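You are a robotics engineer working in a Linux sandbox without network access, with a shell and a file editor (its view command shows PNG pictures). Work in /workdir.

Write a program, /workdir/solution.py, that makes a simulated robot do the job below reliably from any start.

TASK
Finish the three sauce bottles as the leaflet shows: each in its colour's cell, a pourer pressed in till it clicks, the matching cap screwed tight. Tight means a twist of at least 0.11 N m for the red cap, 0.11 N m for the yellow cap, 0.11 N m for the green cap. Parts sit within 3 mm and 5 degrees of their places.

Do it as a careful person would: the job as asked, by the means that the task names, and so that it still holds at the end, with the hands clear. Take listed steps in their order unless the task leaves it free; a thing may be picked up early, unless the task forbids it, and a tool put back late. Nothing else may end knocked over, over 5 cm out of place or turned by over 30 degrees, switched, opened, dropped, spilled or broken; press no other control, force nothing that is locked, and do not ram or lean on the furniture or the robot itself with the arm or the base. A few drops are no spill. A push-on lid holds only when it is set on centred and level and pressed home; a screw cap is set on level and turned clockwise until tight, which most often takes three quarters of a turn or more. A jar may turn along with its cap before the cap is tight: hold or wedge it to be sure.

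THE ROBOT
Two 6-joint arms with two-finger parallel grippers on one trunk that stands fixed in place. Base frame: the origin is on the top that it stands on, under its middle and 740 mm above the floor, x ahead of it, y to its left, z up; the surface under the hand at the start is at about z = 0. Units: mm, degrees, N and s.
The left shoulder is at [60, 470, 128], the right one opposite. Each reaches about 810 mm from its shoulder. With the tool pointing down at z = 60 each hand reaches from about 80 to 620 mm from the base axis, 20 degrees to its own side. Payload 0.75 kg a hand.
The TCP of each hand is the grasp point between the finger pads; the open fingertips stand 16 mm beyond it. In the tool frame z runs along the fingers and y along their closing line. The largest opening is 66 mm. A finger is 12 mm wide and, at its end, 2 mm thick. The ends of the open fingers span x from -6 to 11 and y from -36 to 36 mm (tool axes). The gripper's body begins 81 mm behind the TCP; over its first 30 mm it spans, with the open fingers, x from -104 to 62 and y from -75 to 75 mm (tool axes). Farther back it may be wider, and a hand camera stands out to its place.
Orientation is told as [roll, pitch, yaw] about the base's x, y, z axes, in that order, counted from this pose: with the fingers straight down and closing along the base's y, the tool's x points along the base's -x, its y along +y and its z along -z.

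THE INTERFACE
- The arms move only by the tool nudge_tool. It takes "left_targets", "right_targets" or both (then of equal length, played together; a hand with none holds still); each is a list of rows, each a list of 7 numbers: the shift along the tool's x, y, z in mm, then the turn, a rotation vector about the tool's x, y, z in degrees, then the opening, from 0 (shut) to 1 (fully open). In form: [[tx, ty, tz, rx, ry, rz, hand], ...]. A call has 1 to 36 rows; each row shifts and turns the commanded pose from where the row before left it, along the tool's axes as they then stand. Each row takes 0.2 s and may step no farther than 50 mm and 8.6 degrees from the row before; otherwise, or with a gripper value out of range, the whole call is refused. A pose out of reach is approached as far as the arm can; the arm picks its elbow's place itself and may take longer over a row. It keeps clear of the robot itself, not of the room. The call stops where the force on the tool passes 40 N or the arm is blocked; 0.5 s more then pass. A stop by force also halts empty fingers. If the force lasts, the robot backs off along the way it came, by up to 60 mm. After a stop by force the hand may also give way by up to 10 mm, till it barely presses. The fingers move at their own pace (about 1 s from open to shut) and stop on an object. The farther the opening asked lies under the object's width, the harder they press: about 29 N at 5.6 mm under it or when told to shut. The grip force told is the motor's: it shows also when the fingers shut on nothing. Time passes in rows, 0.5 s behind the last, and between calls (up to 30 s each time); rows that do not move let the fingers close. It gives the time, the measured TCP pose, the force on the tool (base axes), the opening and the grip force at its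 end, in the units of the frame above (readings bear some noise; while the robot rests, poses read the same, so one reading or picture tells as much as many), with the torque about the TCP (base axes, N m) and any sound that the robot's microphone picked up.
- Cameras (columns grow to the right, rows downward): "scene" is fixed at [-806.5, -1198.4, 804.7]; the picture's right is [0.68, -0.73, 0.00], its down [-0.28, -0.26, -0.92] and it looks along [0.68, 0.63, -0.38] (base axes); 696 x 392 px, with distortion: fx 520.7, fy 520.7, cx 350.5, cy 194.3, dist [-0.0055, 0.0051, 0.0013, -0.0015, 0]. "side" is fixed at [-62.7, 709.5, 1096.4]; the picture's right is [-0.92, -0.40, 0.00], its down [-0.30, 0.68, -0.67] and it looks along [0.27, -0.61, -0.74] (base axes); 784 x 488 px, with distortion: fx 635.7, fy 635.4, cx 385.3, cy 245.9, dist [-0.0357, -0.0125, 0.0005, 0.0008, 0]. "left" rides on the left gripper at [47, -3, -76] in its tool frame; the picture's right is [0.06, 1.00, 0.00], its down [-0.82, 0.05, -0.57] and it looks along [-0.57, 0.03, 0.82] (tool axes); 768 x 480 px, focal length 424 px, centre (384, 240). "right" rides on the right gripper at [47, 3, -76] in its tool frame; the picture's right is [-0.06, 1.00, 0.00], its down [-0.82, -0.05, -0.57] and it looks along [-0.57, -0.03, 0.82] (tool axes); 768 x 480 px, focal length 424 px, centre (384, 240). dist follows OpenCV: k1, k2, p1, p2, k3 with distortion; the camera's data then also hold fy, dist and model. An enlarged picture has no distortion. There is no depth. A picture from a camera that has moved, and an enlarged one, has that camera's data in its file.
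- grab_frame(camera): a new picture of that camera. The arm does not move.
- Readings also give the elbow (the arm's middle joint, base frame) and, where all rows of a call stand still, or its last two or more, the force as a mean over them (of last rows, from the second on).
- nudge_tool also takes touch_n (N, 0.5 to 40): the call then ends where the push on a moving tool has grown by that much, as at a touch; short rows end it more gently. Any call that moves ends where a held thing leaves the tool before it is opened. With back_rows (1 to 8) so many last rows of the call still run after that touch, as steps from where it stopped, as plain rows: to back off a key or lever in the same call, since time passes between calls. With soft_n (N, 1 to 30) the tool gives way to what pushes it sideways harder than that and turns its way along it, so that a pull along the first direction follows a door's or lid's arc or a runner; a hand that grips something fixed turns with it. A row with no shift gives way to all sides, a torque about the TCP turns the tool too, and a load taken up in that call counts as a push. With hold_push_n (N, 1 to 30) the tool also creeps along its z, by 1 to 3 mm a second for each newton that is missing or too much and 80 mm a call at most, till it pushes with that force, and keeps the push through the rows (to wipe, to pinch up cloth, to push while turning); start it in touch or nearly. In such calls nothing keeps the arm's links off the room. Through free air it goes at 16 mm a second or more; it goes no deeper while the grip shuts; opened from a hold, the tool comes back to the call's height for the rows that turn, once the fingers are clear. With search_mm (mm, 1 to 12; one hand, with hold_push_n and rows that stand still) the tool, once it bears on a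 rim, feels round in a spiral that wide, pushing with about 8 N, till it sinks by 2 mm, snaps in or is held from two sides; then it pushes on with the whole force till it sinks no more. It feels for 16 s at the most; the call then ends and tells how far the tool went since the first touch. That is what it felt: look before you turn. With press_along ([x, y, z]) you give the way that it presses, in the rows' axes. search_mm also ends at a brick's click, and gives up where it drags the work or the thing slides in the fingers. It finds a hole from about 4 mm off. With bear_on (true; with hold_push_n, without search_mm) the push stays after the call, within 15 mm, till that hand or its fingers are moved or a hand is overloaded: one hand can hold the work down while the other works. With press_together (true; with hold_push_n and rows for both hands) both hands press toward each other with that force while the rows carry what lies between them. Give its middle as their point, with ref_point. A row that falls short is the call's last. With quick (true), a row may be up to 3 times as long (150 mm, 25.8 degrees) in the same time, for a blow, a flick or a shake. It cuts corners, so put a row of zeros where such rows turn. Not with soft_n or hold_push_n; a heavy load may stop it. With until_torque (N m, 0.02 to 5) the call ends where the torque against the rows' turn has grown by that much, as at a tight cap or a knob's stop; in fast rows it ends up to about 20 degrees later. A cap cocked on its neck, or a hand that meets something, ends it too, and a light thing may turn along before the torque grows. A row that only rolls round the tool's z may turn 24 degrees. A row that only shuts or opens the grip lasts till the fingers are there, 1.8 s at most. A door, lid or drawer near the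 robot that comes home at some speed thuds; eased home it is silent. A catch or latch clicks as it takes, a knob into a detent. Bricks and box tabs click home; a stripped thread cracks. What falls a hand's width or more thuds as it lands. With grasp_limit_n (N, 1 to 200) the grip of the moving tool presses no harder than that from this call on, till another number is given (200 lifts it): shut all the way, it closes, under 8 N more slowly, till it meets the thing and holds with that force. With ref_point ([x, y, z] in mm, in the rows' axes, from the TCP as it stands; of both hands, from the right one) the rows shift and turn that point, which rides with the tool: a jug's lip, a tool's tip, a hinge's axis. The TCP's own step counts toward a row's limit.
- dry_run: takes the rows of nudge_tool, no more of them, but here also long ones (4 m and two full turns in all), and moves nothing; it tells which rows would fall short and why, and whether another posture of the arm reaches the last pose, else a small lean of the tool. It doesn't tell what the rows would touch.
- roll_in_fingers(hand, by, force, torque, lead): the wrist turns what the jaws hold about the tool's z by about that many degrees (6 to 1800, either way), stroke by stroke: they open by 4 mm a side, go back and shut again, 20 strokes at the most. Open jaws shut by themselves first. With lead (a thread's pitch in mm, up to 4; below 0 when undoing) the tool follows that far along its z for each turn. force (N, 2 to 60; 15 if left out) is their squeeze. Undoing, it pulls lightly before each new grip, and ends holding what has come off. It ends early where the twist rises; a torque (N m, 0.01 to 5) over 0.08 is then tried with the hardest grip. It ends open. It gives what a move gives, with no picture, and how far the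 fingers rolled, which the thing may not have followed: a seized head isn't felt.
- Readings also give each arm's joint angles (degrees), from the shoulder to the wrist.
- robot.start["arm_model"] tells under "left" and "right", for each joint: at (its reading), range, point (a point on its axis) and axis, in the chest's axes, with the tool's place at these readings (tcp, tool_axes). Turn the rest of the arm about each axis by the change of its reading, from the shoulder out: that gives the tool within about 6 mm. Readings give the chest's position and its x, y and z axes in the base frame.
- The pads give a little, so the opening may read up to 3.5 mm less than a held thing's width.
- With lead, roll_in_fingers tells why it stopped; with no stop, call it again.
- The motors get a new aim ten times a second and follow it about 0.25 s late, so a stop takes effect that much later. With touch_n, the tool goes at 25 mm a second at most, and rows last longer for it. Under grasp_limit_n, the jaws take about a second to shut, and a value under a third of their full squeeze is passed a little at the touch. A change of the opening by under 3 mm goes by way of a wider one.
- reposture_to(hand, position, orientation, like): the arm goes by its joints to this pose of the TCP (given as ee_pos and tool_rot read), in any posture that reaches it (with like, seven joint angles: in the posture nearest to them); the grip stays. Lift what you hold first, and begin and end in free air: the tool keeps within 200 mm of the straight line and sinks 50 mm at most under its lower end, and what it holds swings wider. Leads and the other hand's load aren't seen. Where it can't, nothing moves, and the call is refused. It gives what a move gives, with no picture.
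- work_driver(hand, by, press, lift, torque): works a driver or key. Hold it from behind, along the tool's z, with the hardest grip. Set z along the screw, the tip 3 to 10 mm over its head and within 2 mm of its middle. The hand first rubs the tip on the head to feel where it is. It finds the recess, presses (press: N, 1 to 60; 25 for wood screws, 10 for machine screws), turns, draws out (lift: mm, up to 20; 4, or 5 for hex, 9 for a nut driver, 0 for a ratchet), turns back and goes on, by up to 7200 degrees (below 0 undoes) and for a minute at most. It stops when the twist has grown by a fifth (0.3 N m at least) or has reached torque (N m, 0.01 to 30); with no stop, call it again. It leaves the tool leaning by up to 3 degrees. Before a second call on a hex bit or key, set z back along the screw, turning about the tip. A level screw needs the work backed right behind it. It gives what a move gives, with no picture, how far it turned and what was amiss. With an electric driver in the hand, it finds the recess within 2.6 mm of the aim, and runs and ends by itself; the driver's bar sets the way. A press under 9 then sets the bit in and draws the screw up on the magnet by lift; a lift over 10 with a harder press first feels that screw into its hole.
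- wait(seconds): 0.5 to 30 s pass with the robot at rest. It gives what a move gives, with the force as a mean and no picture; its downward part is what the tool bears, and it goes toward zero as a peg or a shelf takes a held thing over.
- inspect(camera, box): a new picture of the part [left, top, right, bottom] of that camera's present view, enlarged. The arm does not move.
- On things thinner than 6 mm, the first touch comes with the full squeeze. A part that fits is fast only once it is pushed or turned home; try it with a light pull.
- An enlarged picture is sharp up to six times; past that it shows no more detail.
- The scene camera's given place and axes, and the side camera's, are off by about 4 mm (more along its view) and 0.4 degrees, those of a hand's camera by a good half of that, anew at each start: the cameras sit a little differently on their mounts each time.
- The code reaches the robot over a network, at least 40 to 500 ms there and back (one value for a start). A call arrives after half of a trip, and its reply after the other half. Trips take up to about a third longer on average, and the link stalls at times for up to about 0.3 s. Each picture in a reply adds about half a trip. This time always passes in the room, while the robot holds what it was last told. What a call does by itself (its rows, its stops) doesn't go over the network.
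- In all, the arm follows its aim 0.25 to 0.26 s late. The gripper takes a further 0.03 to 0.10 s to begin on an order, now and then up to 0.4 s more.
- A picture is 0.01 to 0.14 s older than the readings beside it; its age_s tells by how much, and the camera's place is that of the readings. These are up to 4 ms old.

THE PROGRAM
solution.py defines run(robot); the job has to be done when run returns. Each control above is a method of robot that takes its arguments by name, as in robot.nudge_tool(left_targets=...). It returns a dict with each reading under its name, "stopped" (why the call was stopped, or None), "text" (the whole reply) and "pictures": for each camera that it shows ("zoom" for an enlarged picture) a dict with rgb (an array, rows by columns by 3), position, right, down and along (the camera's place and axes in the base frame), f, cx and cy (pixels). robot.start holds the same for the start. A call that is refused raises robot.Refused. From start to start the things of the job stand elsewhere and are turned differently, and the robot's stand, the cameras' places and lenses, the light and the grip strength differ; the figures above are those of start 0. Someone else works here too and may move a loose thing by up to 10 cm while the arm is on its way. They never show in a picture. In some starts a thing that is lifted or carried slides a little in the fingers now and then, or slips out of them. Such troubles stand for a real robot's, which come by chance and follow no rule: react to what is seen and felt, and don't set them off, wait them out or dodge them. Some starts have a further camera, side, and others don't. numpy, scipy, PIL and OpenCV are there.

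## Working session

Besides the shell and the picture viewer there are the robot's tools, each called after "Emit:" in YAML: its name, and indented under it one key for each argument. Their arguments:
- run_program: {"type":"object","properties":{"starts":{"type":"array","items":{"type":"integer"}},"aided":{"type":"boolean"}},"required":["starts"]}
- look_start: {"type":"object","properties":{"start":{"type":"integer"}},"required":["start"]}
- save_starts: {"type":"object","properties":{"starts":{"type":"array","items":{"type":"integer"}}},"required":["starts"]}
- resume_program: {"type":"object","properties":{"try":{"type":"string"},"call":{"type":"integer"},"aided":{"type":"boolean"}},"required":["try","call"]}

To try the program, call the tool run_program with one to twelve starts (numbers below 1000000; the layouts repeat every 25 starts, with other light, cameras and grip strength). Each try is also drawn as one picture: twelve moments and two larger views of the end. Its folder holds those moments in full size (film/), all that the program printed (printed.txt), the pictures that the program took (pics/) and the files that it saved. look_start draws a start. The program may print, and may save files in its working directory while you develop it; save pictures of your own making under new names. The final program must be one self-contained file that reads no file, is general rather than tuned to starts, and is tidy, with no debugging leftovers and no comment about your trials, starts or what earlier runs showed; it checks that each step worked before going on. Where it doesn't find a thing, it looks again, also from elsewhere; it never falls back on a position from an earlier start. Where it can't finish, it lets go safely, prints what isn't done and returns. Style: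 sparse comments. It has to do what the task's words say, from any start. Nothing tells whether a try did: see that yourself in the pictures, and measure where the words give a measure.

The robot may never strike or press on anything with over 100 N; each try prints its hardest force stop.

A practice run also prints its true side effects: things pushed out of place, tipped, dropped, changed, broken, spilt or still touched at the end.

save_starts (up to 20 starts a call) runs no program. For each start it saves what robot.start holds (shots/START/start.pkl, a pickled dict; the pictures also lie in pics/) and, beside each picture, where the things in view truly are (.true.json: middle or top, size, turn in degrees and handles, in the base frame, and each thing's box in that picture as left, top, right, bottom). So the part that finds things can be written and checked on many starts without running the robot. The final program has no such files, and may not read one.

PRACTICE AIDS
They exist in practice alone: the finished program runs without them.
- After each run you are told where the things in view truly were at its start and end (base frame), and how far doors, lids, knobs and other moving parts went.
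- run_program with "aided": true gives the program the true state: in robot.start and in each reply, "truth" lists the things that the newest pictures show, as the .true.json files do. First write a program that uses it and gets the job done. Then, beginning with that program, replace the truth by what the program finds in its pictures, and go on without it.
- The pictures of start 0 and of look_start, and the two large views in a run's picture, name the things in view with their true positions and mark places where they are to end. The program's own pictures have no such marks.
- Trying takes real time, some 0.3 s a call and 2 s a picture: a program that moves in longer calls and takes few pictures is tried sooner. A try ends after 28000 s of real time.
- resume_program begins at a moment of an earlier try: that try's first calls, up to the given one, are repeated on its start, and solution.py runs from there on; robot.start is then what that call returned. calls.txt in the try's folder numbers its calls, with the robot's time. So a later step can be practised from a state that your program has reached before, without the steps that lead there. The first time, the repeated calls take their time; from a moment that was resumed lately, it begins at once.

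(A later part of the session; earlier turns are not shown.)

Emit:
run_program:
  starts: [64,52,55,69,73,62,57,67,74,70,72,75]
  aided: true

```text
start 64: the program ran to its end; ended at 1036 s after 498 calls; force stops 0; side effects: none; picture: runs/021_start64/film.png
truly, at the start (base frame, mm): marble caddy middle [310.0, 20.0, 23.0], turned -90.0 degrees; red sauce bottle middle [345.0, 158.0, 54.0], turned -90.0 degrees; yellow sauce bottle middle [332.0, 397.0, 28.0], turned -180.0 degrees; green sauce bottle middle [421.0, 343.0, 56.0], turned -109.0 degrees; white pourer middle [431.0, 40.0, 12.0], turned -113.0 degrees; red cap middle [438.0, -364.0, 18.0], turned 10.0 degrees; white pourer middle [194.0, 35.0, 12.0], turned 3.0 degrees; yellow cap middle [438.0, -65.0, 18.0], turned -24.0 degrees; white pourer middle [383.0, 35.0, 12.0], turned 57.0 degrees; green cap middle [175.0, -248.0, 18.0], turned -144.0 degrees; cap board middle [342.0, -215.0, 10.0], turned -73.0 degrees; bottle board middle [340.0, 260.0, 5.0], turned -90.0 degrees; pepper sauce leaflet middle [591.0, 59.0, 133.0], turned -92.0 degrees
truly, at the end (base frame, mm): marble caddy middle [310.0, 20.0, 23.0], turned -90.0 degrees; red sauce bottle middle [310.0, 96.0, 68.0], turned -92.0 degrees; yellow sauce bottle middle [310.0, 20.0, 68.0], turned 88.0 degrees; green sauce bottle middle [310.0, -56.0, 68.0], turned 179.0 degrees; white pourer middle [310.0, 96.0, 127.0], turned -128.0 degrees; red cap middle [310.0, 96.0, 126.0], turned -104.0 degrees; white pourer middle [310.0, -56.0, 127.0], turned -18.0 degrees; yellow cap middle [310.0, 20.0, 126.0], turned 113.0 degrees; white pourer middle [310.0, 20.0, 127.0], turned 155.0 degrees; green cap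 middle [310.0, -56.0, 126.0], turned 5.0 degrees; blue dish cloth middle [331.0, -522.0, 19.0]; red napkin middle [351.0, 560.0, 13.0]; bottle board middle [340.0, 260.0, 5.0], turned -90.0 degrees; cap board middle [342.0, -215.0, 10.0], turned -73.0 degrees
All three bottles are finished.
498 calls

start 52: the program ran to its end; ended at 951 s after 476 calls; force stops 0; side effects: none; picture: runs/021_start52/film.png
truly, at the start (base frame, mm): marble caddy middle [226.0, -96.0, 23.0], turned -102.0 degrees; red sauce bottle middle [239.0, 146.0, 66.0], turned 61.0 degrees; yellow sauce bottle middle [395.0, 89.0, 66.0], turned -40.0 degrees; green sauce bottle middle [405.0, -2.0, 56.0], turned -22.0 degrees; white pourer middle [198.0, -298.0, 12.0], turned -111.0 degrees; red cap middle [385.0, -290.0, 18.0], turned 86.0 degrees; white pourer middle [190.0, -385.0, 12.0], turned -55.0 degrees; yellow cap middle [268.0, -269.0, 15.0], turned 173.0 degrees; white pourer middle [426.0, -459.0, 22.0], turned 13.0 degrees; green cap middle [418.0, -138.0, 18.0], turned -50.0 degrees; red napkin middle [351.0, 410.0, 13.0]; cap board middle [340.0, -390.0, 10.0], turned -90.0 degrees; blue dish cloth middle [331.0, -672.0, 19.0]; bottle board middle [321.0, 121.0, 5.0], turned -88.0 degrees
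truly, at the end (base frame, mm): marble caddy middle [226.0, -95.0, 23.0], turned -102.0 degrees; red sauce bottle middle [242.0, -21.0, 68.0], turned -14.0 degrees; yellow sauce bottle middle [226.0, -96.0, 68.0], turned -14.0 degrees; green sauce bottle middle [209.0, -170.0, 68.0], turned -13.0 degrees; white pourer middle [242.0, -21.0, 127.0], turned -95.0 degrees; red cap middle [242.0, -21.0, 126.0], turned -138.0 degrees; white pourer middle [226.0, -96.0, 127.0], turned -28.0 degrees; yellow cap middle [226.0, -96.0, 126.0], turned 16.0 degrees; white pourer middle [209.0, -170.0, 127.0], turned 79.0 degrees; green cap middle [209.0, -170.0, 126.0], turned 119.0 degrees; red napkin middle [351.0, 410.0, 13.0]; cap board middle [340.0, -390.0, 10.0], turned -90.0 degrees; blue dish cloth middle [331.0, -672.0, 19.0]; bottle board middle [321.0, 121.0, 5.0], turned -88.0 degrees
truly, parts that move: door lever turns from 0 (shut) to 40 (open) degrees: -0 at the start, -0 to -0 on the way, -0 at the end
All three bottles are finished.
476 calls

start 55: the program ran to its end; ended at 1070 s after 500 calls; force stops 0; side effects: none; picture: runs/021_start55/film.png
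truly, at the start (base frame, mm): marble caddy middle [276.0, -102.0, 23.0], turned 177.0 degrees; red sauce bottle middle [278.0, 258.0, 66.0], turned 162.0 degrees; yellow sauce bottle middle [385.0, 390.0, 21.0], turned -129.0 degrees; green sauce bottle middle [433.0, -34.0, 56.0], turned -177.0 degrees; white pourer middle [325.0, -21.0, 12.0], turned 116.0 degrees; red cap middle [350.0, -279.0, 28.0], turned -58.0 degrees; white pourer middle [182.0, -224.0, 12.0], turned 161.0 degrees; yellow cap middle [212.0, 12.0, 18.0], turned 107.0 degrees; white pourer middle [200.0, -304.0, 12.0], turned 26.0 degrees; green cap middle [506.0, -307.0, 18.0], turned 13.0 degrees; cap board middle [350.0, -259.0, 10.0], turned -95.0 degrees; bottle board middle [340.0, 260.0, 5.0], turned -90.0 degrees; pepper sauce leaflet middle [597.0, -13.0, 133.0], turned -94.0 degrees; blue dish cloth middle [331.0, -522.0, 19.0]
truly, at the end (base frame, mm): marble caddy middle [276.0, -102.0, 23.0], turned 177.0 degrees; red sauce bottle middle [352.0, -106.0, 68.0], turned -5.0 degrees; yellow sauce bottle middle [276.0, -102.0, 68.0], turned 175.0 degrees; green sauce bottle middle [200.0, -98.0, 68.0], turned 85.0 degrees; white pourer middle [200.0, -98.0, 127.0], turned 127.0 degrees; red cap middle [352.0, -106.0, 126.0], turned 116.0 degrees; white pourer middle [276.0, -102.0, 127.0], turned 164.0 degrees; yellow cap middle [276.0, -102.0, 126.0], turned -120.0 degrees; white pourer middle [352.0, -106.0, 127.0], turned 25.0 degrees; green cap middle [200.0, -98.0, 126.0], turned 130.0 degrees; blue dish cloth middle [331.0, -522.0, 19.0]; red napkin middle [351.0, 559.0, 13.0]; bottle board middle [340.0, 260.0, 5.0], turned -90.0 degrees; cap board middle [350.0, -259.0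, 10.0], turned -95.0 degrees
All three bottles are finished.
500 calls

start 69: the program ran to its end; ended at 1073 s after 515 calls; force stops 0; side effects: none; picture: runs/021_start69/film.png
truly, at the start (base frame, mm): marble caddy middle [254.0, -42.0, 23.0], turned -15.0 degrees; red sauce bottle middle [183.0, 82.0, 56.0], turned -1.0 degrees; yellow sauce bottle middle [420.0, 37.0, 21.0], turned 169.0 degrees; green sauce bottle middle [343.0, 201.0, 66.0], turned 142.0 degrees; white pourer middle [171.0, -290.0, 12.0], turned 123.0 degrees; red cap middle [302.0, -226.0, 16.0], turned -3.0 degrees; white pourer middle [459.0, -415.0, 12.0], turned 13.0 degrees; yellow cap middle [428.0, -200.0, 18.0], turned 105.0 degrees; white pourer middle [482.0, -375.0, 12.0], turned 164.0 degrees; green cap middle [400.0, -146.0, 18.0], turned -101.0 degrees; bottle board middle [340.0, 160.0, 5.0], turned -90.0 degrees; cap board middle [340.0, -340.0, 10.0], turned -90.0 degrees; pepper sauce leaflet middle [607.0, -113.0, 133.0], turned -90.0 degrees; blue dish cloth middle [331.0, -622.0, 19.0]
truly, at the end (base frame, mm): marble caddy middle [254.0, -41.0, 23.0], turned -15.0 degrees; red sauce bottle middle [181.0, -22.0, 68.0], turned -17.0 degrees; yellow sauce bottle middle [254.0, -41.0, 68.0], turned 73.0 degrees; green sauce bottle middle [328.0, -61.0, 68.0], turned -105.0 degrees; white pourer middle [181.0, -22.0, 127.0], turned 133.0 degrees; red cap middle [181.0, -22.0, 126.0], turned -140.0 degrees; white pourer middle [328.0, -61.0, 127.0], turned 104.0 degrees; yellow cap middle [254.0, -41.0, 126.0], turned -118.0 degrees; white pourer middle [254.0, -41.0, 127.0], turned -162.0 degrees; green cap middle [328.0, -61.0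, 126.0], turned 109.0 degrees; red napkin middle [351.0, 460.0, 13.0]; cap board middle [339.0, -340.0, 10.0], turned -90.0 degrees; blue dish cloth middle [331.0, -622.0, 19.0]; bottle board middle [340.0, 160.0, 5.0], turned -90.0 degrees
bottle of the yellow cell: it slipped out of the fingers
All three bottles are finished.
515 calls

start 73: the program ran to its end; ended at 1055 s after 504 calls; force stops 0; side effects: none; picture: runs/021_start73/film.png
truly, at the start (base frame, mm): marble caddy middle [310.0, 20.0, 23.0], turned -90.0 degrees; red sauce bottle middle [413.0, 14.0, 56.0], turned 112.0 degrees; yellow sauce bottle middle [395.0, 349.0, 56.0], turned 140.0 degrees; green sauce bottle middle [412.0, 165.0, 56.0], turned -30.0 degrees; white pourer middle [196.0, 85.0, 12.0], turned 45.0 degrees; red cap middle [182.0, -69.0, 18.0], turned -102.0 degrees; white pourer middle [226.0, -26.0, 12.0], turned -94.0 degrees; yellow cap middle [256.0, -341.0, 18.0], turned 14.0 degrees; white pourer middle [396.0, -341.0, 9.0], turned 58.0 degrees; green cap middle [298.0, -231.0, 28.0], turned 116.0 degrees; bottle board middle [340.0, 260.0, 5.0], turned -90.0 degrees; cap board middle [339.0, -222.0, 10.0], turned -94.0 degrees; pepper sauce leaflet middle [605.0, 2.0, 133.0], turned -88.0 degrees; red napkin middle [351.0, 559.0, 13.0]; blue dish cloth middle [331.0, -522.0, 19.0]
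truly, at the end (base frame, mm): marble caddy middle [310.0, 20.0, 23.0], turned -90.0 degrees; red sauce bottle middle [310.0, 96.0, 68.0], turned 88.0 degrees; yellow sauce bottle middle [310.0, 20.0, 68.0], turned 88.0 degrees; green sauce bottle middle [310.0, -56.0, 68.0], turned 88.0 degrees; white pourer middle [310.0, 96.0, 127.0], turned 111.0 degrees; red cap middle [310.0, 96.0, 126.0], turned 79.0 degrees; white pourer middle [310.0, 20.0, 127.0], turned 86.0 degrees; yellow cap middle [310.0, 20.0, 126.0], turned 79.0 degrees; white pourer middle [310.0, -56.0, 127.0], turned -109.0 degrees; green cap middle [310.0, -56.0, 126.0], turned -79.0 degrees; blue dish cloth middle [331.0, -522.0, 19.0]; red napkin middle [351.0, 559.0, 13.0]; bottle board middle [340.0, 260.0, 5.0], turned -90.0 degrees; cap board middle [339.0, -222.0, 10.0], turned -94.0 degrees
All three bottles are finished.
504 calls

start 62: the program ran to its end; ended at 1357 s after 600 calls; force stops 0; side effects: none; picture: runs/021_start62/film.png
truly, at the start (base frame, mm): marble caddy middle [380.0, -111.0, 23.0], turned -76.0 degrees; red sauce bottle middle [220.0, 26.0, 56.0], turned -136.0 degrees; yellow sauce bottle middle [280.0, 117.0, 66.0], turned -87.0 degrees; green sauce bottle middle [227.0, 250.0, 56.0], turned -31.0 degrees; white pourer middle [163.0, -39.0, 12.0], turned 130.0 degrees; red cap middle [254.0, -397.0, 28.0], turned -90.0 degrees; white pourer middle [468.0, -388.0, 11.0], turned -2.0 degrees; yellow cap middle [422.0, -457.0, 18.0], turned 68.0 degrees; white pourer middle [196.0, -336.0, 12.0], turned -82.0 degrees; green cap middle [249.0, -239.0, 18.0], turned -118.0 degrees; cap board middle [340.0, -340.0, 10.0],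 turned -90.0 degrees; bottle board middle [340.0, 160.0, 5.0], turned -90.0 degrees; blue dish cloth middle [331.0, -622.0, 19.0]; pepper sauce leaflet middle [601.0, -54.0, 133.0], turned -87.0 degrees
truly, at the end (base frame, mm): marble caddy middle [381.0, -110.0, 23.0], turned -76.0 degrees; red sauce bottle middle [362.0, -37.0, 68.0], turned -166.0 degrees; yellow sauce bottle middle [380.0, -110.0, 68.0], turned -76.0 degrees; green sauce bottle middle [399.0, -183.0, 68.0], turned -76.0 degrees; white pourer middle [399.0, -183.0, 127.0], turned 90.0 degrees; red cap middle [362.0, -37.0, 126.0], turned 98.0 degrees; white pourer middle [380.0, -110.0, 127.0], turned 160.0 degrees; yellow cap middle [380.0, -110.0, 126.0], turned -133.0 degrees; white pourer middle [362.0, -37.0, 127.0], turned -64.0 degrees; green cap middle [399.0, -183.0, 126.0], turned -1.0 degrees; red napkin middle [351.0, 459.0, 13.0]; cap board middle [340.0, -340.0, 10.0], turned -90.0 degrees; blue dish cloth middle [331.0, -622.0, 19.0]; bottle board middle [340.0, 160.0, 5.0], turned -90.0 degrees
pourer of the yellow cell: it is not before the fingers
pourer of the yellow cell: it is not where it was
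All three bottles are finished.
600 calls

start 57: the program ran to its end; ended at 1580 s after 690 calls; force stops 0; side effects: none; picture: runs/021_start57/film.png
truly, at the start (base frame, mm): marble caddy middle [310.0, -80.0, 23.0], turned -90.0 degrees; red sauce bottle middle [417.0, 51.0, 21.0], turned -4.0 degrees; yellow sauce bottle middle [269.0, 171.0, 66.0], turned 13.0 degrees; green sauce bottle middle [364.0, 310.0, 21.0], turned 144.0 degrees; white pourer middle [380.0, -310.0, 22.0], turned -39.0 degrees; red cap middle [175.0, -281.0, 18.0], turned -106.0 degrees; white pourer middle [216.0, -55.0, 12.0], turned 49.0 degrees; yellow cap middle [313.0, -450.0, 18.0], turned -166.0 degrees; white pourer middle [381.0, -59.0, 12.0], turned 167.0 degrees; green cap middle [436.0, -223.0, 15.0], turned -2.0 degrees; cap board middle [355.0, -329.0, 10.0], turned -92.0 degrees; bottle board middle [338.0, 178.0, 5.0], turned -90.0 degrees; pepper sauce leaflet middle [592.0, -38.0, 133.0], turned -89.0 degrees; blue dish cloth middle [331.0, -622.0, 19.0]
truly, at the end (base frame, mm): marble caddy middle [310.0, -79.0, 23.0], turned -90.0 degrees; red sauce bottle middle [310.0, -3.0, 68.0], turned -91.0 degrees; yellow sauce bottle middle [311.0, -80.0, 68.0], turned 0.0 degrees; green sauce bottle middle [310.0, -155.0, 68.0], turned -92.0 degrees; red cap middle [310.0, -3.0, 126.0], turned 36.0 degrees; white pourer middle [310.0, -3.0, 127.0], turned -103.0 degrees; yellow cap middle [311.0, -80.0, 126.0], turned 31.0 degrees; green cap middle [310.0, -155.0, 126.0], turned 49.0 degrees; red napkin middle [351.0, 460.0, 13.0]; cap board middle [355.0, -329.0, 10.0], turned -92.0 degrees; blue dish cloth middle [331.0, -622.0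, 19.0]; bottle board middle [338.0, 178.0, 5.0], turned -90.0 degrees
bottle of the yellow cell: the hand does not come to rest where it should
pourer of the red cell: it is not home
pourer of the red cell: the fingers did not close on it as they should
pourer of the red cell: the fingers did not close on it as they should
pourer of the red cell: it is not home
All three bottles are finished.
690 calls

start 67: the program ran to its end; ended at 1147 s after 468 calls; force stops 0; side effects: none; picture: runs/021_start67/film.png
truly, at the start (base frame, mm): marble caddy middle [330.0, -69.0, 23.0], turned 21.0 degrees; red sauce bottle middle [186.0, 121.0, 56.0], turned 52.0 degrees; yellow sauce bottle middle [231.0, 295.0, 56.0], turned -89.0 degrees; green sauce bottle middle [335.0, 128.0, 56.0], turned 28.0 degrees; white pourer middle [307.0, -422.0, 12.0], turned 22.0 degrees; red cap middle [247.0, -390.0, 18.0], turned 63.0 degrees; white pourer middle [208.0, -268.0, 12.0], turned -32.0 degrees; yellow cap middle [323.0, -197.0, 18.0], turned 15.0 degrees; white pourer middle [390.0, -178.0, 12.0], turned -12.0 degrees; green cap middle [315.0, -351.0, 28.0], turned 16.0 degrees; red napkin middle [351.0, 510.0, 13.0]; cap board middle [337.0, -293.0, 10.0], turned -87.0 degrees; blue dish cloth middle [331.0, -572.0, 19.0]; bottle board middle [422.0, 269.0, 5.0], turned -74.0 degrees; pepper sauce leaflet middle [584.0, -78.0, 133.0], turned -93.0 degrees
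truly, at the end (base frame, mm): marble caddy middle [330.0, -68.0, 23.0], turned 21.0 degrees; red sauce bottle middle [259.0, -96.0, 68.0], turned 20.0 degrees; yellow sauce bottle middle [330.0, -69.0, 68.0], turned -71.0 degrees; green sauce bottle middle [401.0, -41.0, 68.0], turned 19.0 degrees; red cap middle [259.0, -96.0, 126.0], turned -166.0 degrees; white pourer middle [330.0, -69.0, 127.0], turned 9.0 degrees; yellow cap middle [330.0, -69.0, 126.0], turned -67.0 degrees; white pourer middle [401.0, -41.0, 127.0], turned -6.0 degrees; green cap middle [401.0, -41.0, 126.0], turned 45.0 degrees; red napkin middle [351.0, 510.0, 13.0]; blue dish cloth middle [331.0, -572.0, 19.0]; cap board middle [337.0, -293.0, 10.0], turned -87.0 degrees; bottle board middle [422.0, 269.0, 5.0], turned -74.0 degrees
All three bottles are finished.
468 calls

start 74: the program ran to its end; ended at 1064 s after 505 calls; force stops 0; side effects: none; picture: runs/021_start74/film.png
truly, at the start (base frame, mm): marble caddy middle [320.0, -74.0, 23.0], turned 101.0 degrees; red sauce bottle middle [253.0, 138.0, 56.0], turned -91.0 degrees; yellow sauce bottle middle [182.0, 58.0, 56.0], turned 69.0 degrees; green sauce bottle middle [417.0, 58.0, 21.0], turned -124.0 degrees; white pourer middle [392.0, -273.0, 22.0], turned -151.0 degrees; red cap middle [468.0, -275.0, 18.0], turned -9.0 degrees; white pourer middle [463.0, -339.0, 12.0], turned 117.0 degrees; yellow cap middle [211.0, -45.0, 18.0], turned -22.0 degrees; white pourer middle [492.0, -383.0, 12.0], turned 133.0 degrees; green cap middle [194.0, -226.0, 18.0], turned -102.0 degrees; red napkin middle [351.0, 509.0, 13.0]; bottle board middle [332.0, 207.0, 5.0], turned -95.0 degrees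; cap board middle [340.0, -290.0, 10.0], turned -90.0 degrees; blue dish cloth middle [331.0, -572.0, 19.0]
truly, at the end (base frame, mm): marble caddy middle [320.0, -73.0, 23.0], turned 101.0 degrees; red sauce bottle middle [334.0, -148.0, 68.0], turned -81.0 degrees; yellow sauce bottle middle [320.0, -74.0, 68.0], turned 101.0 degrees; green sauce bottle middle [306.0, 1.0, 68.0], turned 9.0 degrees; white pourer middle [306.0, 1.0, 127.0], turned 5.0 degrees; red cap middle [334.0, -148.0, 126.0], turned 25.0 degrees; white pourer middle [320.0, -74.0, 127.0], turned 177.0 degrees; yellow cap middle [320.0, -74.0, 126.0], turned 18.0 degrees; white pourer middle [334.0, -148.0, 127.0], turned 178.0 degrees; green cap middle [306.0, 1.0, 126.0], turned 69.0 degrees; red napkin middle [351.0, 509.0, 13.0]; blue dish cloth middle [331.0, -572.0, 19.0]; cap board middle [340.0, -290.0, 10.0], turned -90.0 degrees; bottle board middle [332.0, 207.0, 5.0], turned -95.0 degrees
All three bottles are finished.
505 calls

start 70: the program ran to its end; ended at 1068 s after 489 calls; force stops 0; side effects: none; picture: runs/021_start70/film.png
truly, at the start (base frame, mm): marble caddy middle [282.0, -74.0, 23.0], turned 92.0 degrees; red sauce bottle middle [401.0, 308.0, 56.0], turned 93.0 degrees; yellow sauce bottle middle [388.0, 112.0, 56.0], turned -79.0 degrees; green sauce bottle middle [183.0, 253.0, 56.0], turned 32.0 degrees; white pourer middle [174.0, -116.0, 12.0], turned 51.0 degrees; red cap middle [433.0, -25.0, 18.0], turned 154.0 degrees; white pourer middle [402.0, -396.0, 12.0], turned -45.0 degrees; yellow cap middle [302.0, -403.0, 18.0], turned -144.0 degrees; white pourer middle [294.0, -289.0, 22.0], turned 171.0 degrees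; green cap middle [188.0, -18.0, 18.0], turned -61.0 degrees; red napkin middle [351.0, 510.0, 13.0]; cap board middle [340.0, -290.0, 10.0], turned -90.0 degrees; blue dish cloth middle [331.0, -572.0, 19.0]; bottle board middle [348.0, 210.0, 5.0], turned -88.0 degrees
truly, at the end (base frame, mm): marble caddy middle [282.0, -74.0, 23.0], turned 92.0 degrees; red sauce bottle middle [285.0, -150.0, 68.0], turned 91.0 degrees; yellow sauce bottle middle [282.0, -74.0, 68.0], turned 90.0 degrees; green sauce bottle middle [279.0, 2.0, 68.0], turned 1.0 degrees; white pourer middle [279.0, 2.0, 127.0], turned -26.0 degrees; red cap middle [285.0, -150.0, 126.0], turned -58.0 degrees; white pourer middle [285.0, -150.0, 127.0], turned 3.0 degrees; yellow cap middle [282.0, -74.0, 126.0], turned 2.0 degrees; white pourer middle [282.0, -74.0, 127.0], turned -178.0 degrees; green cap middle [279.0, 2.0, 126.0], turned 15.0 degrees; red napkin middle [351.0, 510.0, 13.0]; blue dish cloth middle [331.0, -572.0, 19.0]; cap board middle [340.0, -290.0, 10.0], turned -90.0 degrees; bottle board middle [348.0, 210.0, 5.0], turned -88.0 degrees
bottle of the red cell: no clear way
All three bottles are finished.
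489 calls

start 72: the program ran to its end; ended at 1282 s after 603 calls; force stops 0; side effects: none; picture: runs/021_start72/film.png
truly, at the start (base frame, mm): marble caddy middle [317.0, 7.0, 23.0], turned -91.0 degrees; red sauce bottle middle [189.0, 111.0, 56.0], turned -32.0 degrees; yellow sauce bottle middle [312.0, 172.0, 56.0], turned 175.0 degrees; green sauce bottle middle [142.0, 310.0, 21.0], turned 41.0 degrees; white pourer middle [423.0, 75.0, 12.0], turned 52.0 degrees; red cap middle [200.0, -277.0, 18.0], turned -163.0 degrees; white pourer middle [401.0, -65.0, 12.0], turned 45.0 degrees; yellow cap middle [385.0, -354.0, 15.0], turned -5.0 degrees; white pourer middle [436.0, -126.0, 12.0], turned 68.0 degrees; green cap middle [225.0, -18.0, 18.0], turned 27.0 degrees; cap board middle [340.0, -240.0, 10.0], turned -90.0 degrees; bottle board middle [342.0, 310.0, 5.0], turned -93.0 degrees; pepper sauce leaflet middle [569.0, -11.0, 133.0], turned -90.0 degrees; blue dish cloth middle [331.0, -522.0, 19.0]
truly, at the end (base frame, mm): marble caddy middle [317.0, 7.0, 23.0], turned -91.0 degrees; red sauce bottle middle [319.0, 84.0, 68.0], turned -92.0 degrees; yellow sauce bottle middle [317.0, 7.0, 68.0], turned 178.0 degrees; green sauce bottle middle [315.0, -69.0, 68.0], turned 87.0 degrees; red cap middle [319.0, 84.0, 126.0], turned 101.0 degrees; white pourer middle [317.0, 7.0, 127.0], turned -34.0 degrees; yellow cap middle [317.0, 7.0, 126.0], turned -3.0 degrees; white pourer middle [315.0, -69.0, 127.0], turned -52.0 degrees; green cap middle [315.0, -69.0, 126.0], turned 86.0 degrees; blue dish cloth middle [331.0, -522.0, 19.0]; red napkin middle [351.0, 560.0, 13.0]; bottle board middle [342.0, 310.0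, 5.0], turned -93.0 degrees; cap board middle [340.0, -240.0, 10.0], turned -90.0 degrees
bottle of the green cell: it is not before the fingers
bottle of the green cell: it is not where it was
All three bottles are finished.
603 calls

start 75: the program ran to its end; ended at 1371 s after 559 calls; force stops 0; side effects: none; picture: runs/021_start75/film.png
truly, at the start (base frame, mm): marble caddy middle [340.0, 35.0, 23.0], turned -179.0 degrees; red sauce bottle middle [374.0, 193.0, 66.0], turned 134.0 degrees; yellow sauce bottle middle [513.0, 222.0, 56.0], turned 130.0 degrees; green sauce bottle middle [192.0, 73.0, 21.0], turned -118.0 degrees; white pourer middle [175.0, -244.0, 12.0], turned -118.0 degrees; red cap middle [203.0, -117.0, 18.0], turned 59.0 degrees; white pourer middle [452.0, -410.0, 9.0], turned 175.0 degrees; yellow cap middle [380.0, -322.0, 28.0], turned -70.0 degrees; white pourer middle [400.0, -39.0, 12.0], turned 168.0 degrees; green cap middle [314.0, -196.0, 22.0], turned -114.0 degrees; cap board middle [340.0, -290.0, 10.0], turned -90.0 degrees; bottle board middle [322.0, 208.0, 5.0], turned -89.0 degrees; pepper sauce leaflet middle [612.0, -36.0, 133.0], turned -91.0 degrees; blue dish cloth middle [331.0, -572.0, 19.0]
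truly, at the end (base frame, mm): marble caddy middle [340.0, 35.0, 23.0], turned -179.0 degrees; red sauce bottle middle [416.0, 36.0, 68.0], turned 179.0 degrees; yellow sauce bottle middle [340.0, 36.0, 68.0], turned -89.0 degrees; green sauce bottle middle [264.0, 34.0, 68.0], turned -1.0 degrees; white pourer middle [340.0, 36.0, 127.0], turned -124.0 degrees; red cap middle [416.0, 36.0, 126.0], turned -99.0 degrees; white pourer middle [264.0, 34.0, 127.0], turned 16.0 degrees; yellow cap middle [340.0, 36.0, 126.0], turned 7.0 degrees; white pourer middle [416.0, 36.0, 127.0], turned 149.0 degrees; green cap middle [264.0, 34.0, 126.0], turned 178.0 degrees; red napkin middle [351.0, 509.0, 13.0]; blue dish cloth middle [331.0, -572.0, 19.0]; cap board middle [340.0, -290.0, 10.0], turned -90.0 degrees; bottle board middle [322.0, 208.0, 5.0], turned -89.0 degrees
All three bottles are finished.
559 calls
```

```bash
cd /workdir; ls runs | tail -14; grep -n 'TROUBLE' runs/021_start57/out.txt | head -20; wc -l src/*.py; ls runs/021_start57
```

```text
020_start73
020_start75
021_start52
021_start55
021_start57
021_start62
021_start64
021_start67
021_start69
021_start70
021_start72
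021_start73
021_start74
021_start75
145:  85   198 !  line_up TROUBLE the hand does not come to rest where it should
146:  85   198 !  enter TROUBLE the hand does not come to rest where it should
147:  85   198 !  advance TROUBLE the hand does not come to rest where it should
641: 350   774 !  advance TROUBLE it is not home
661: 363   802 !  take TROUBLE the fingers did not close on it as they should
662: 363   802 !  advance TROUBLE the fingers did not close on it as they should
679: 373   820 !  take TROUBLE the fingers did not close on it as they should
680: 373   820 !  advance TROUBLE the fingers did not close on it as they should
810: 446   957 !  advance TROUBLE it is not home
  136 src/a_geom.py
  271 src/b_view.py
  175 src/c_arm.py
  154 src/d_move.py
  204 src/e_parts.py
  137 src/f_room.py
  196 src/g_find.py
  222 src/h_plan.py
  256 src/i_rig.py
  314 src/j_job.py
 2065 total
calls.txt
film
film.png
out.txt
pics
printed.txt
replies.pkl
solution.py
z0062_best.jpg
z0064_bottle.jpg
z0069_held.jpg
z0070_held.jpg
z0072_held.jpg
z0074_held.jpg
z0089_held.jpg
z0102_best.jpg
z0104_bottle.jpg
z0109_held.jpg
z0110_held.jpg
z0112_held.jpg
z0114_held.jpg
z0122_held.jpg
z0134_top.jpg
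z0141_best.jpg
z0148_best.jpg
z0150_bottle.jpg
z0155_held.jpg
z0157_held.jpg
z0168_best.jpg
z0170_bottle.jpg
z0175_held.jpg
z0176_held.jpg
z0178_held.jpg
z0180_held.jpg
z0189_held.jpg
z0201_top.jpg
z0208_best.jpg
z0210_bottle.jpg
z0215_held.jpg
z0217_held.jpg
z0230_best.jpg
z0232_bottle.jpg
z0239_held.jpg
z0240_held.jpg
z0242_held.jpg
z0244_held.jpg
z0251_held.jpg
z0263_top.jpg
z0269_best.jpg
z0271_pourer.jpg
z0277_held.jpg
z0278_held.jpg
z0280_held.jpg
z0280_top.jpg
z0282_held.jpg
z0282_top.jpg
z0285_held.jpg
z0296_top.jpg
z0302_best.jpg
z0304_pourer.jpg
z0311_held.jpg
z0312_held.jpg
z0314_held.jpg
z0314_top.jpg
z0316_held.jpg
z0316_top.jpg
z0324_held.jpg
z0350_top.jpg
z0382_best.jpg
z0384_pourer.jpg
z0393_held.jpg
z0394_held.jpg
z0396_held.jpg
z0396_top.jpg
z0398_held.jpg
z0398_top.jpg
z0404_held.jpg
z0415_top.jpg
z0446_top.jpg
z0467_top.jpg
z0473_best.jpg
z0475_cap.jpg
z0480_held.jpg
z0481_held.jpg
z0483_held.jpg
z0483_top.jpg
z0485_held.jpg
z0485_top.jpg
z0492_held.jpg
z0533_cap.jpg
z0539_best.jpg
z0541_cap.jpg
z0546_held.jpg
z0547_held.jpg
z0549_held.jpg
z0549_top.jpg
z0551_held.jpg
z0551_top.jpg
z0555_held.jpg
z0594_cap.jpg
z0600_best.jpg
z0604_cap.jpg
z0609_held.jpg
z0611_held.jpg
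z0622_best.jpg
z0624_cap.jpg
z0631_held.jpg
z0632_held.jpg
z0634_held.jpg
z0634_top.jpg
z0636_held.jpg
z0636_top.jpg
z0642_held.jpg
z0689_cap.jpg
```

```bash
cd /workdir; cat src/j_job.py
```

```text
# ---------------------------------------------------------------- the job

LEAD, TIGHT = 3.3, .16


class Job(Rig):
    """Fits the parts one by one."""

    def take(self, arm, part, hold, tool, views):
        """Closes the fingers on a part, after a last look from just before it."""
        shape, way = part.shape, tool[:3, 2]
        qs = [arm.reach(drawn_back(tool, shape, hold.T) @ pose(-UP * back)) for back in (12, 6, 0)]
        self.go(arm, next((q for q in qs if q is not None), None), grip=hold.opening)
        views = views + [self.look(arm)]
        if part.seat is None:
            for view in views:
                view.place()
            fit = fit_part(views, part, part.T, (2, 2, 2, 3, 3, 3), (3, 2, 1, 1))
            if not fit or fit['last'] < .25:
                raise Trouble('it is not before the fingers')
            part.loose = levelled(fit['T'])
        tool = aligned(tool, hold.T, levelled(part.T), shape)
        arm.settle(drawn_back(tool, shape, hold.T), .5 + shape.width / 50, 3, way)
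        arm.line(tool, 5)
        if 2.5 < gap(arm.tool, tool)[:3] @ way < 12:
            arm.line(tool @ pose(-UP * 1.5), 3)
        miss = gap(arm.tool, tool)[:3]
        if 4 < norm(miss) < 12 and miss @ way < 4 or shape is POURER and miss[2] > 1.5:  # not down on its flange
            arm.line(tool, 3)
        if norm(gap(arm.tool, tool)[:3]) > 4.5:
            raise Trouble('the fingers did not get round it')
        reached = inv(arm.tool) @ tool
        arm.send([], grip=0, rest=3)
        if not shape.width - 4 < arm.opening < 1.025 * hold.width + 1.2:
            raise Trouble('the fingers did not close on it as they should')
        arm.held, arm.hold, arm.width = part, shifted(hold.T, reached[:3, 3] * [1, 0, 1]), hold.width

    def lift(self, arm):
        """Raises the held part clear of where it stands; gives a picture of it."""
        part = arm.held
        part.seat, part.loose, part.fast, part.fastenings = None, part.T, False, 0
        sunk = part.shape.level + part.shape.entry - part.T[2, 3]
        arm.line(shifted(arm.tool, UP * (sunk + 12 if 0 < sunk < part.shape.entry + 5 else 30)), 5)
        return self.look(arm)

    def let_go(self, arm):
        """Opens the fingers and draws them back."""
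        shape, hold = arm.held.shape, arm.hold
        arm.relax()
        arm.held = None
        arm.send([], grip=arm.opening + shape.opening - shape.width, rest=2)
        arm.line(drawn_back(arm.tool, shape, hold), 6)

    def set_down(self, arm, plan):
        """Sets the held part where it is best taken anew, or else where it came from."""
        part = arm.held
        tool = plan.to_table(arm, Hold(arm.hold, 0, arm.width, arm.width + part.shape.opening - part.shape.width, 0))[1]
        tool = aligned(arm.tool, arm.hold, part.loose, part.shape) if tool is None else tool
        T = tool @ arm.hold
        self.go(arm, arm.reach(shifted(tool, UP * 30)))
        self.look(arm)
        tool = aligned(tool, arm.hold, T, part.shape)
        arm.line(shifted(tool, UP * 6), 6)
        arm.line(shifted(tool, -UP * 2.5), 1.5, rest=1)
        T = arm.tool @ arm.hold
        part.loose = standing(T) if T[2, 2] > .7 else T
        self.let_go(arm)

    def sight_place(self, part, view):
        """Where the held part must go, by a picture; None if that does not show."""
        place = self.caddy_in(view) @ part.home
        if part.shape is BOTTLE:
            return None if view.over_caddy is None else place
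        below = part.beneath[-1].shape
        fit = find_top([view], below, shifted(place, UP * (below.level - part.shape.level)))
        seen = shifted(fit['T'], UP * (part.shape.level - below.level))
        return seen if fit['share'] > (.65 if below is BOTTLE else .9) and norm(gap(place, seen)[:3]) < 4 else None

    def line_up(self, arm, tool):
        """Brings the held part to just over its place; gives the tool's pose for when it is home."""
        part, view, place = arm.held, self.look(arm), None
        shape, home = part.shape, self.room.caddy @ part.home
        if shape is BOTTLE:
            signs = apply(self.room.caddy, CADDY_SPOTS[EDGE_CLASS != PALE])
        else:
            signs = apply(home, lathe((8, 6), (16, 6), (24, 6))) + UP * 20 * (shape is CAP)
        for height in (60, 25, 95):
            self.go(arm, self.vantage(arm, view, shifted(tool, UP * (shape.entry + height)), signs))
            view = self.look(arm)
            seen = self.sight_place(part, view)
            place = place if seen is None else seen
            if place is not None and height == 25:
                break
        if place is None and shape is BOTTLE:  # glare can wash out the caddy's marks from right above
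            place = self.room.caddy @ part.home
        if place is None or norm(gap(home, place)[:3]) > 15:
            raise Trouble('its place is not where it was')
        self.go(arm, arm.reach(shifted(tool, UP * (shape.entry + 15))))
        for _ in range(3):
            hold = arm.hold
            if shape is CAP and (angle(hold[:3, 2], -UP) > 6 or norm(hold[:2, 3]) > 3):
                raise Trouble('it sits askew in the fingers')
            tool = aligned(tool, pose(hold[:3, 3], DOWN) if shape is CAP else hold, place, shape)
            arm.settle(shifted(tool, UP * shape.entry), .6)
            self.look(arm)
            slide = (tool @ arm.hold - tool @ hold)[:3, 3]
            if part.fast or norm(slide[:2]) < 1:
                return shifted(tool, -UP * slide[2])
        raise Trouble('it keeps sliding in the fingers')

    def lower(self, arm, tool, height, step=2.):
        """Lowers the tool to a height over a pose; tells by how much it stays above that pose."""
        arm.line(shifted(tool, UP * height), step, rest=1)
        return apply(arm.tool, arm.tip)[2] - apply(tool, arm.tip)[2]

    def sinks(self, arm, tool, aim, low, high):
        """Whether the tool, lowered to aim over a pose, comes to rest between low and high."""
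        height = self.lower(arm, tool, aim)
        if height > high:
            height = self.lower(arm, tool, max(aim, height - 9))
        return low < height <= high

    def enter(self, arm, tool):
        """Gets the held part over the rim of its place."""
        shape = arm.held.shape
        stages = {BOTTLE: [(24, -9, 29), (16, -9, 21)], POURER: [(3, -9, 6.5)], CAP: [(1, 3.5, 12)]}[shape]
        for _ in range(2):
            tool = self.line_up(arm, tool)
            if all(self.sinks(arm, tool, *stage) for stage in stages):
                return tool
            arm.relax()
            arm.line(shifted(tool, UP * (shape.entry + 15)), 5)
        raise Trouble('it does not go in')

    def press(self, arm):
        """Pushes the held pourer down till it clicks."""
        light = arm.force[2]
        for _ in range(16):
            if arm.held.fast or arm.force[2] - light > 28:
                return
            if arm.send([shifted(arm.command, -UP * 2.5)], rest=1)['stopped']:
                return

    def stroke(self, arm):
        """The angles between which the wrist is free to roll."""
        rolls = np.arange(-165, 166, 10.)
        free = self.room.clearance(arm, [np.r_[arm.q[:5], roll] for roll in rolls], CAP.opening, arm.held.beneath)
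        runs = ndimage.label(free > min(7, free.max() - 1))[0]
        return rolls[runs == runs[np.argmin(abs(rolls - arm.q[5]) + 999 * (runs == 0))]][[0, -1]]

    def regrip(self, arm, roll, point):
        """Takes the cap anew at a point, with the wrist at that angle; gives the twist felt on the way there."""
        arm.relax(4)
        arm.send([], grip=CAP.opening - 5, rest=2)
        arm.roll(roll - arm.q[5], 8)
        twist = arm.twist
        arm.keep_to(point, 3)
        arm.send([], grip=0, rest=3)
        return twist

    def tighten(self, arm, idle):
        """Turns on by small steps; tells whether the cap holds against a twist well over the idle one."""
        twists = []
        for _ in range(12):
            arm.roll(1.5, 1, rest=1)
            twists.append(arm.twist - idle)
            if len(twists) > 1 and np.mean(twists[-2:]) > TIGHT + .08:
                return True
            if len(twists) > 3 and np.mean(twists[-2:]) < .05:
                return False
        return np.mean(twists[-5:]) > TIGHT

    def screw(self, arm):
        """Turns the held cap down, stroke by stroke, till it is tight."""
        (low, high), idle, turned, point = self.stroke(arm), [], 0, arm.told[:3, 3].copy()
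        while turned < 1500:
            if arm.q[5] > high - 35:
                idle.append(-self.regrip(arm, low, point))
            else:
                arm.keep_to(point, 1)
            before, usual = arm.q[5], np.median(idle or [.1])
            stopped = arm.roll(min(high - 20 - before, 100), 5, LEAD, until_torque=.1)['stopped']
            turned += max(arm.q[5] - before, 10)
            point[2] = min(point[2] - LEAD * (arm.q[5] - before) / 360, arm.told[2, 3])
            if not stopped and arm.twist < usual + .08:
                idle.append(arm.twist)
            elif self.tighten(arm, usual):
                return True
        return False

    def unscrew(self, arm):
        """Turns the held cap back till it is off its thread."""
        low, high = self.stroke(arm)
        for _ in range(int(np.ceil(900 / max(high - low, 90)))):
            self.regrip(arm, high, arm.told[:3, 3])
            arm.roll(low - arm.q[5], 5, LEAD)

    def fasten(self, arm, tool):
        """Takes the held part home from within the rim, and lets go."""
        part = arm.held
        part.seat, part.fastenings = part.home, part.fastenings + 1
        if part.shape is BOTTLE:
            self.lower(arm, tool, -2, 3)
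        elif part.shape is POURER:
            self.press(arm)
        else:
            part.fast = self.screw(arm)
        self.let_go(arm)
        self.calibration.new_place(self.room.caddy, 1.5)

    def advance(self, part):
        """One grasp: fits a part, or brings it to where the next grasp can."""
        if part.T is None:
            self.find_again(part)
        if part.fitted:
            part.done = True
            return
        arm = Plan(self.arms, part).choose()[0] or self.arms[int(part.centre[1] < 0)]
        views = self.examine(arm, part) if part.seat is None else []
        plan = Plan(self.arms, part)
        taker, hold, tool = plan.choose(arm)
        if taker is None:
            raise Trouble('no way to take it')
        if taker is not arm:
            return
        part.misses.append((arm, tool))
        self.take(arm, part, hold, tool, views)
        part.misses.pop()
        cocked = part.shape is CAP and part.seat is not None and (part.fastenings > 1 or not part.upright)
        if cocked:
            self.unscrew(arm)
        if cocked or part.seat is None or part.shape is BOTTLE:
            self.lift(arm)
            tool = plan.to_place(arm, hold._replace(T=arm.hold))[1]
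            if tool is None:
                self.set_down(arm, plan)
                return
            tool = self.enter(arm, tool)
        self.fasten(arm, tool)
        if not self.find_seat(arm, part):
            part.lose(part.centre)
            raise Trouble('it is not in its place')
        part.done = part.fitted
        if not part.done:
            raise Trouble('it is not home')

    def free_hands(self, part):
        """After a trouble, lets go of the part where that is safe, and backs off."""
        for arm in [arm for arm in self.arms if arm not in self.parked]:
            arm.relax()
            if not arm.held:
                arm.send([], grip=max(arm.opening + 8, part.shape.opening), rest=2)
                arm.line(arm.tool @ pose(-UP * 40), 6)
            elif part.seat is not None:
                self.let_go(arm)
            else:
                arm.line(shifted(arm.tool, UP * 40), 5)
                self.set_down(arm, Plan(self.arms, part))

    def put_down_here(self, arm):
        """The last resort: lowers the held part onto whatever is under it."""
        part = arm.held
        points = apply(arm.tool @ arm.hold, part.shape.points)
        drops = np.arange(0, points[:, 2].min())
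        free = self.room.distance(points - UP * drops[:, None, None], [part]).min(1) > 1
        arm.line(shifted(arm.tool, -UP * np.cumprod(free).sum()), 4)
        part.lose(arm.tool[:3, 3])
        self.let_go(arm)

    def attempt(self, what, step, *arguments):
        try:
            step(*arguments)
            return True
        except (Trouble, self.robot.Refused) as trouble:
            print(f'{what}: {trouble}')
            return False

    def finish(self, part):
        """One round of attempts at a part."""
        self.part, part.rounds, troubles = part, part.rounds + 1, 0
        if part.rounds > 1 and part.loose is not None and part.seat is None:
            self.attempt('survey', self.survey)
        for _ in range(8):
            if not self.attempt(part, self.advance, part):
                troubles += 1
                any(self.attempt(part, self.free_hands, part) for _ in range(3))
                for arm in [arm for arm in self.arms if arm.held]:
                    self.attempt(part, self.put_down_here, arm)
            if part.done or troubles == 3:
                return

    def next_part(self):
        """Bottles go first, then pourers, then caps, each time the easiest; what keeps failing waits till the end."""
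        def urgency(part):
            return part.rounds > 1, ORDER.index(part.shape), part.rounds

        parts = [part for part in self.room.parts
                 if not part.done and part.rounds < 3 and len(part.beneath) == ORDER.index(part.shape)]
        parts = [part for part in parts if urgency(part) == min(map(urgency, parts))]
        return min(parts, key=lambda part: np.inf if part.T is None else Plan(self.arms, part).prospect(part.T),
                   default=None)

    def work(self):
        if any(self.attempt('survey', self.survey) for _ in range(3)):
            while not any(arm.held for arm in self.arms) and (part := self.next_part()):
                self.finish(part)
        for arm in self.arms:
            self.attempt('parking', self.park, arm)
        left = [str(part) for part in self.room.parts if not part.done]
        print('Not done: ' + ', '.join(left) if left else 'All three bottles are finished.')


def run(robot):
    Job(robot).work()
```

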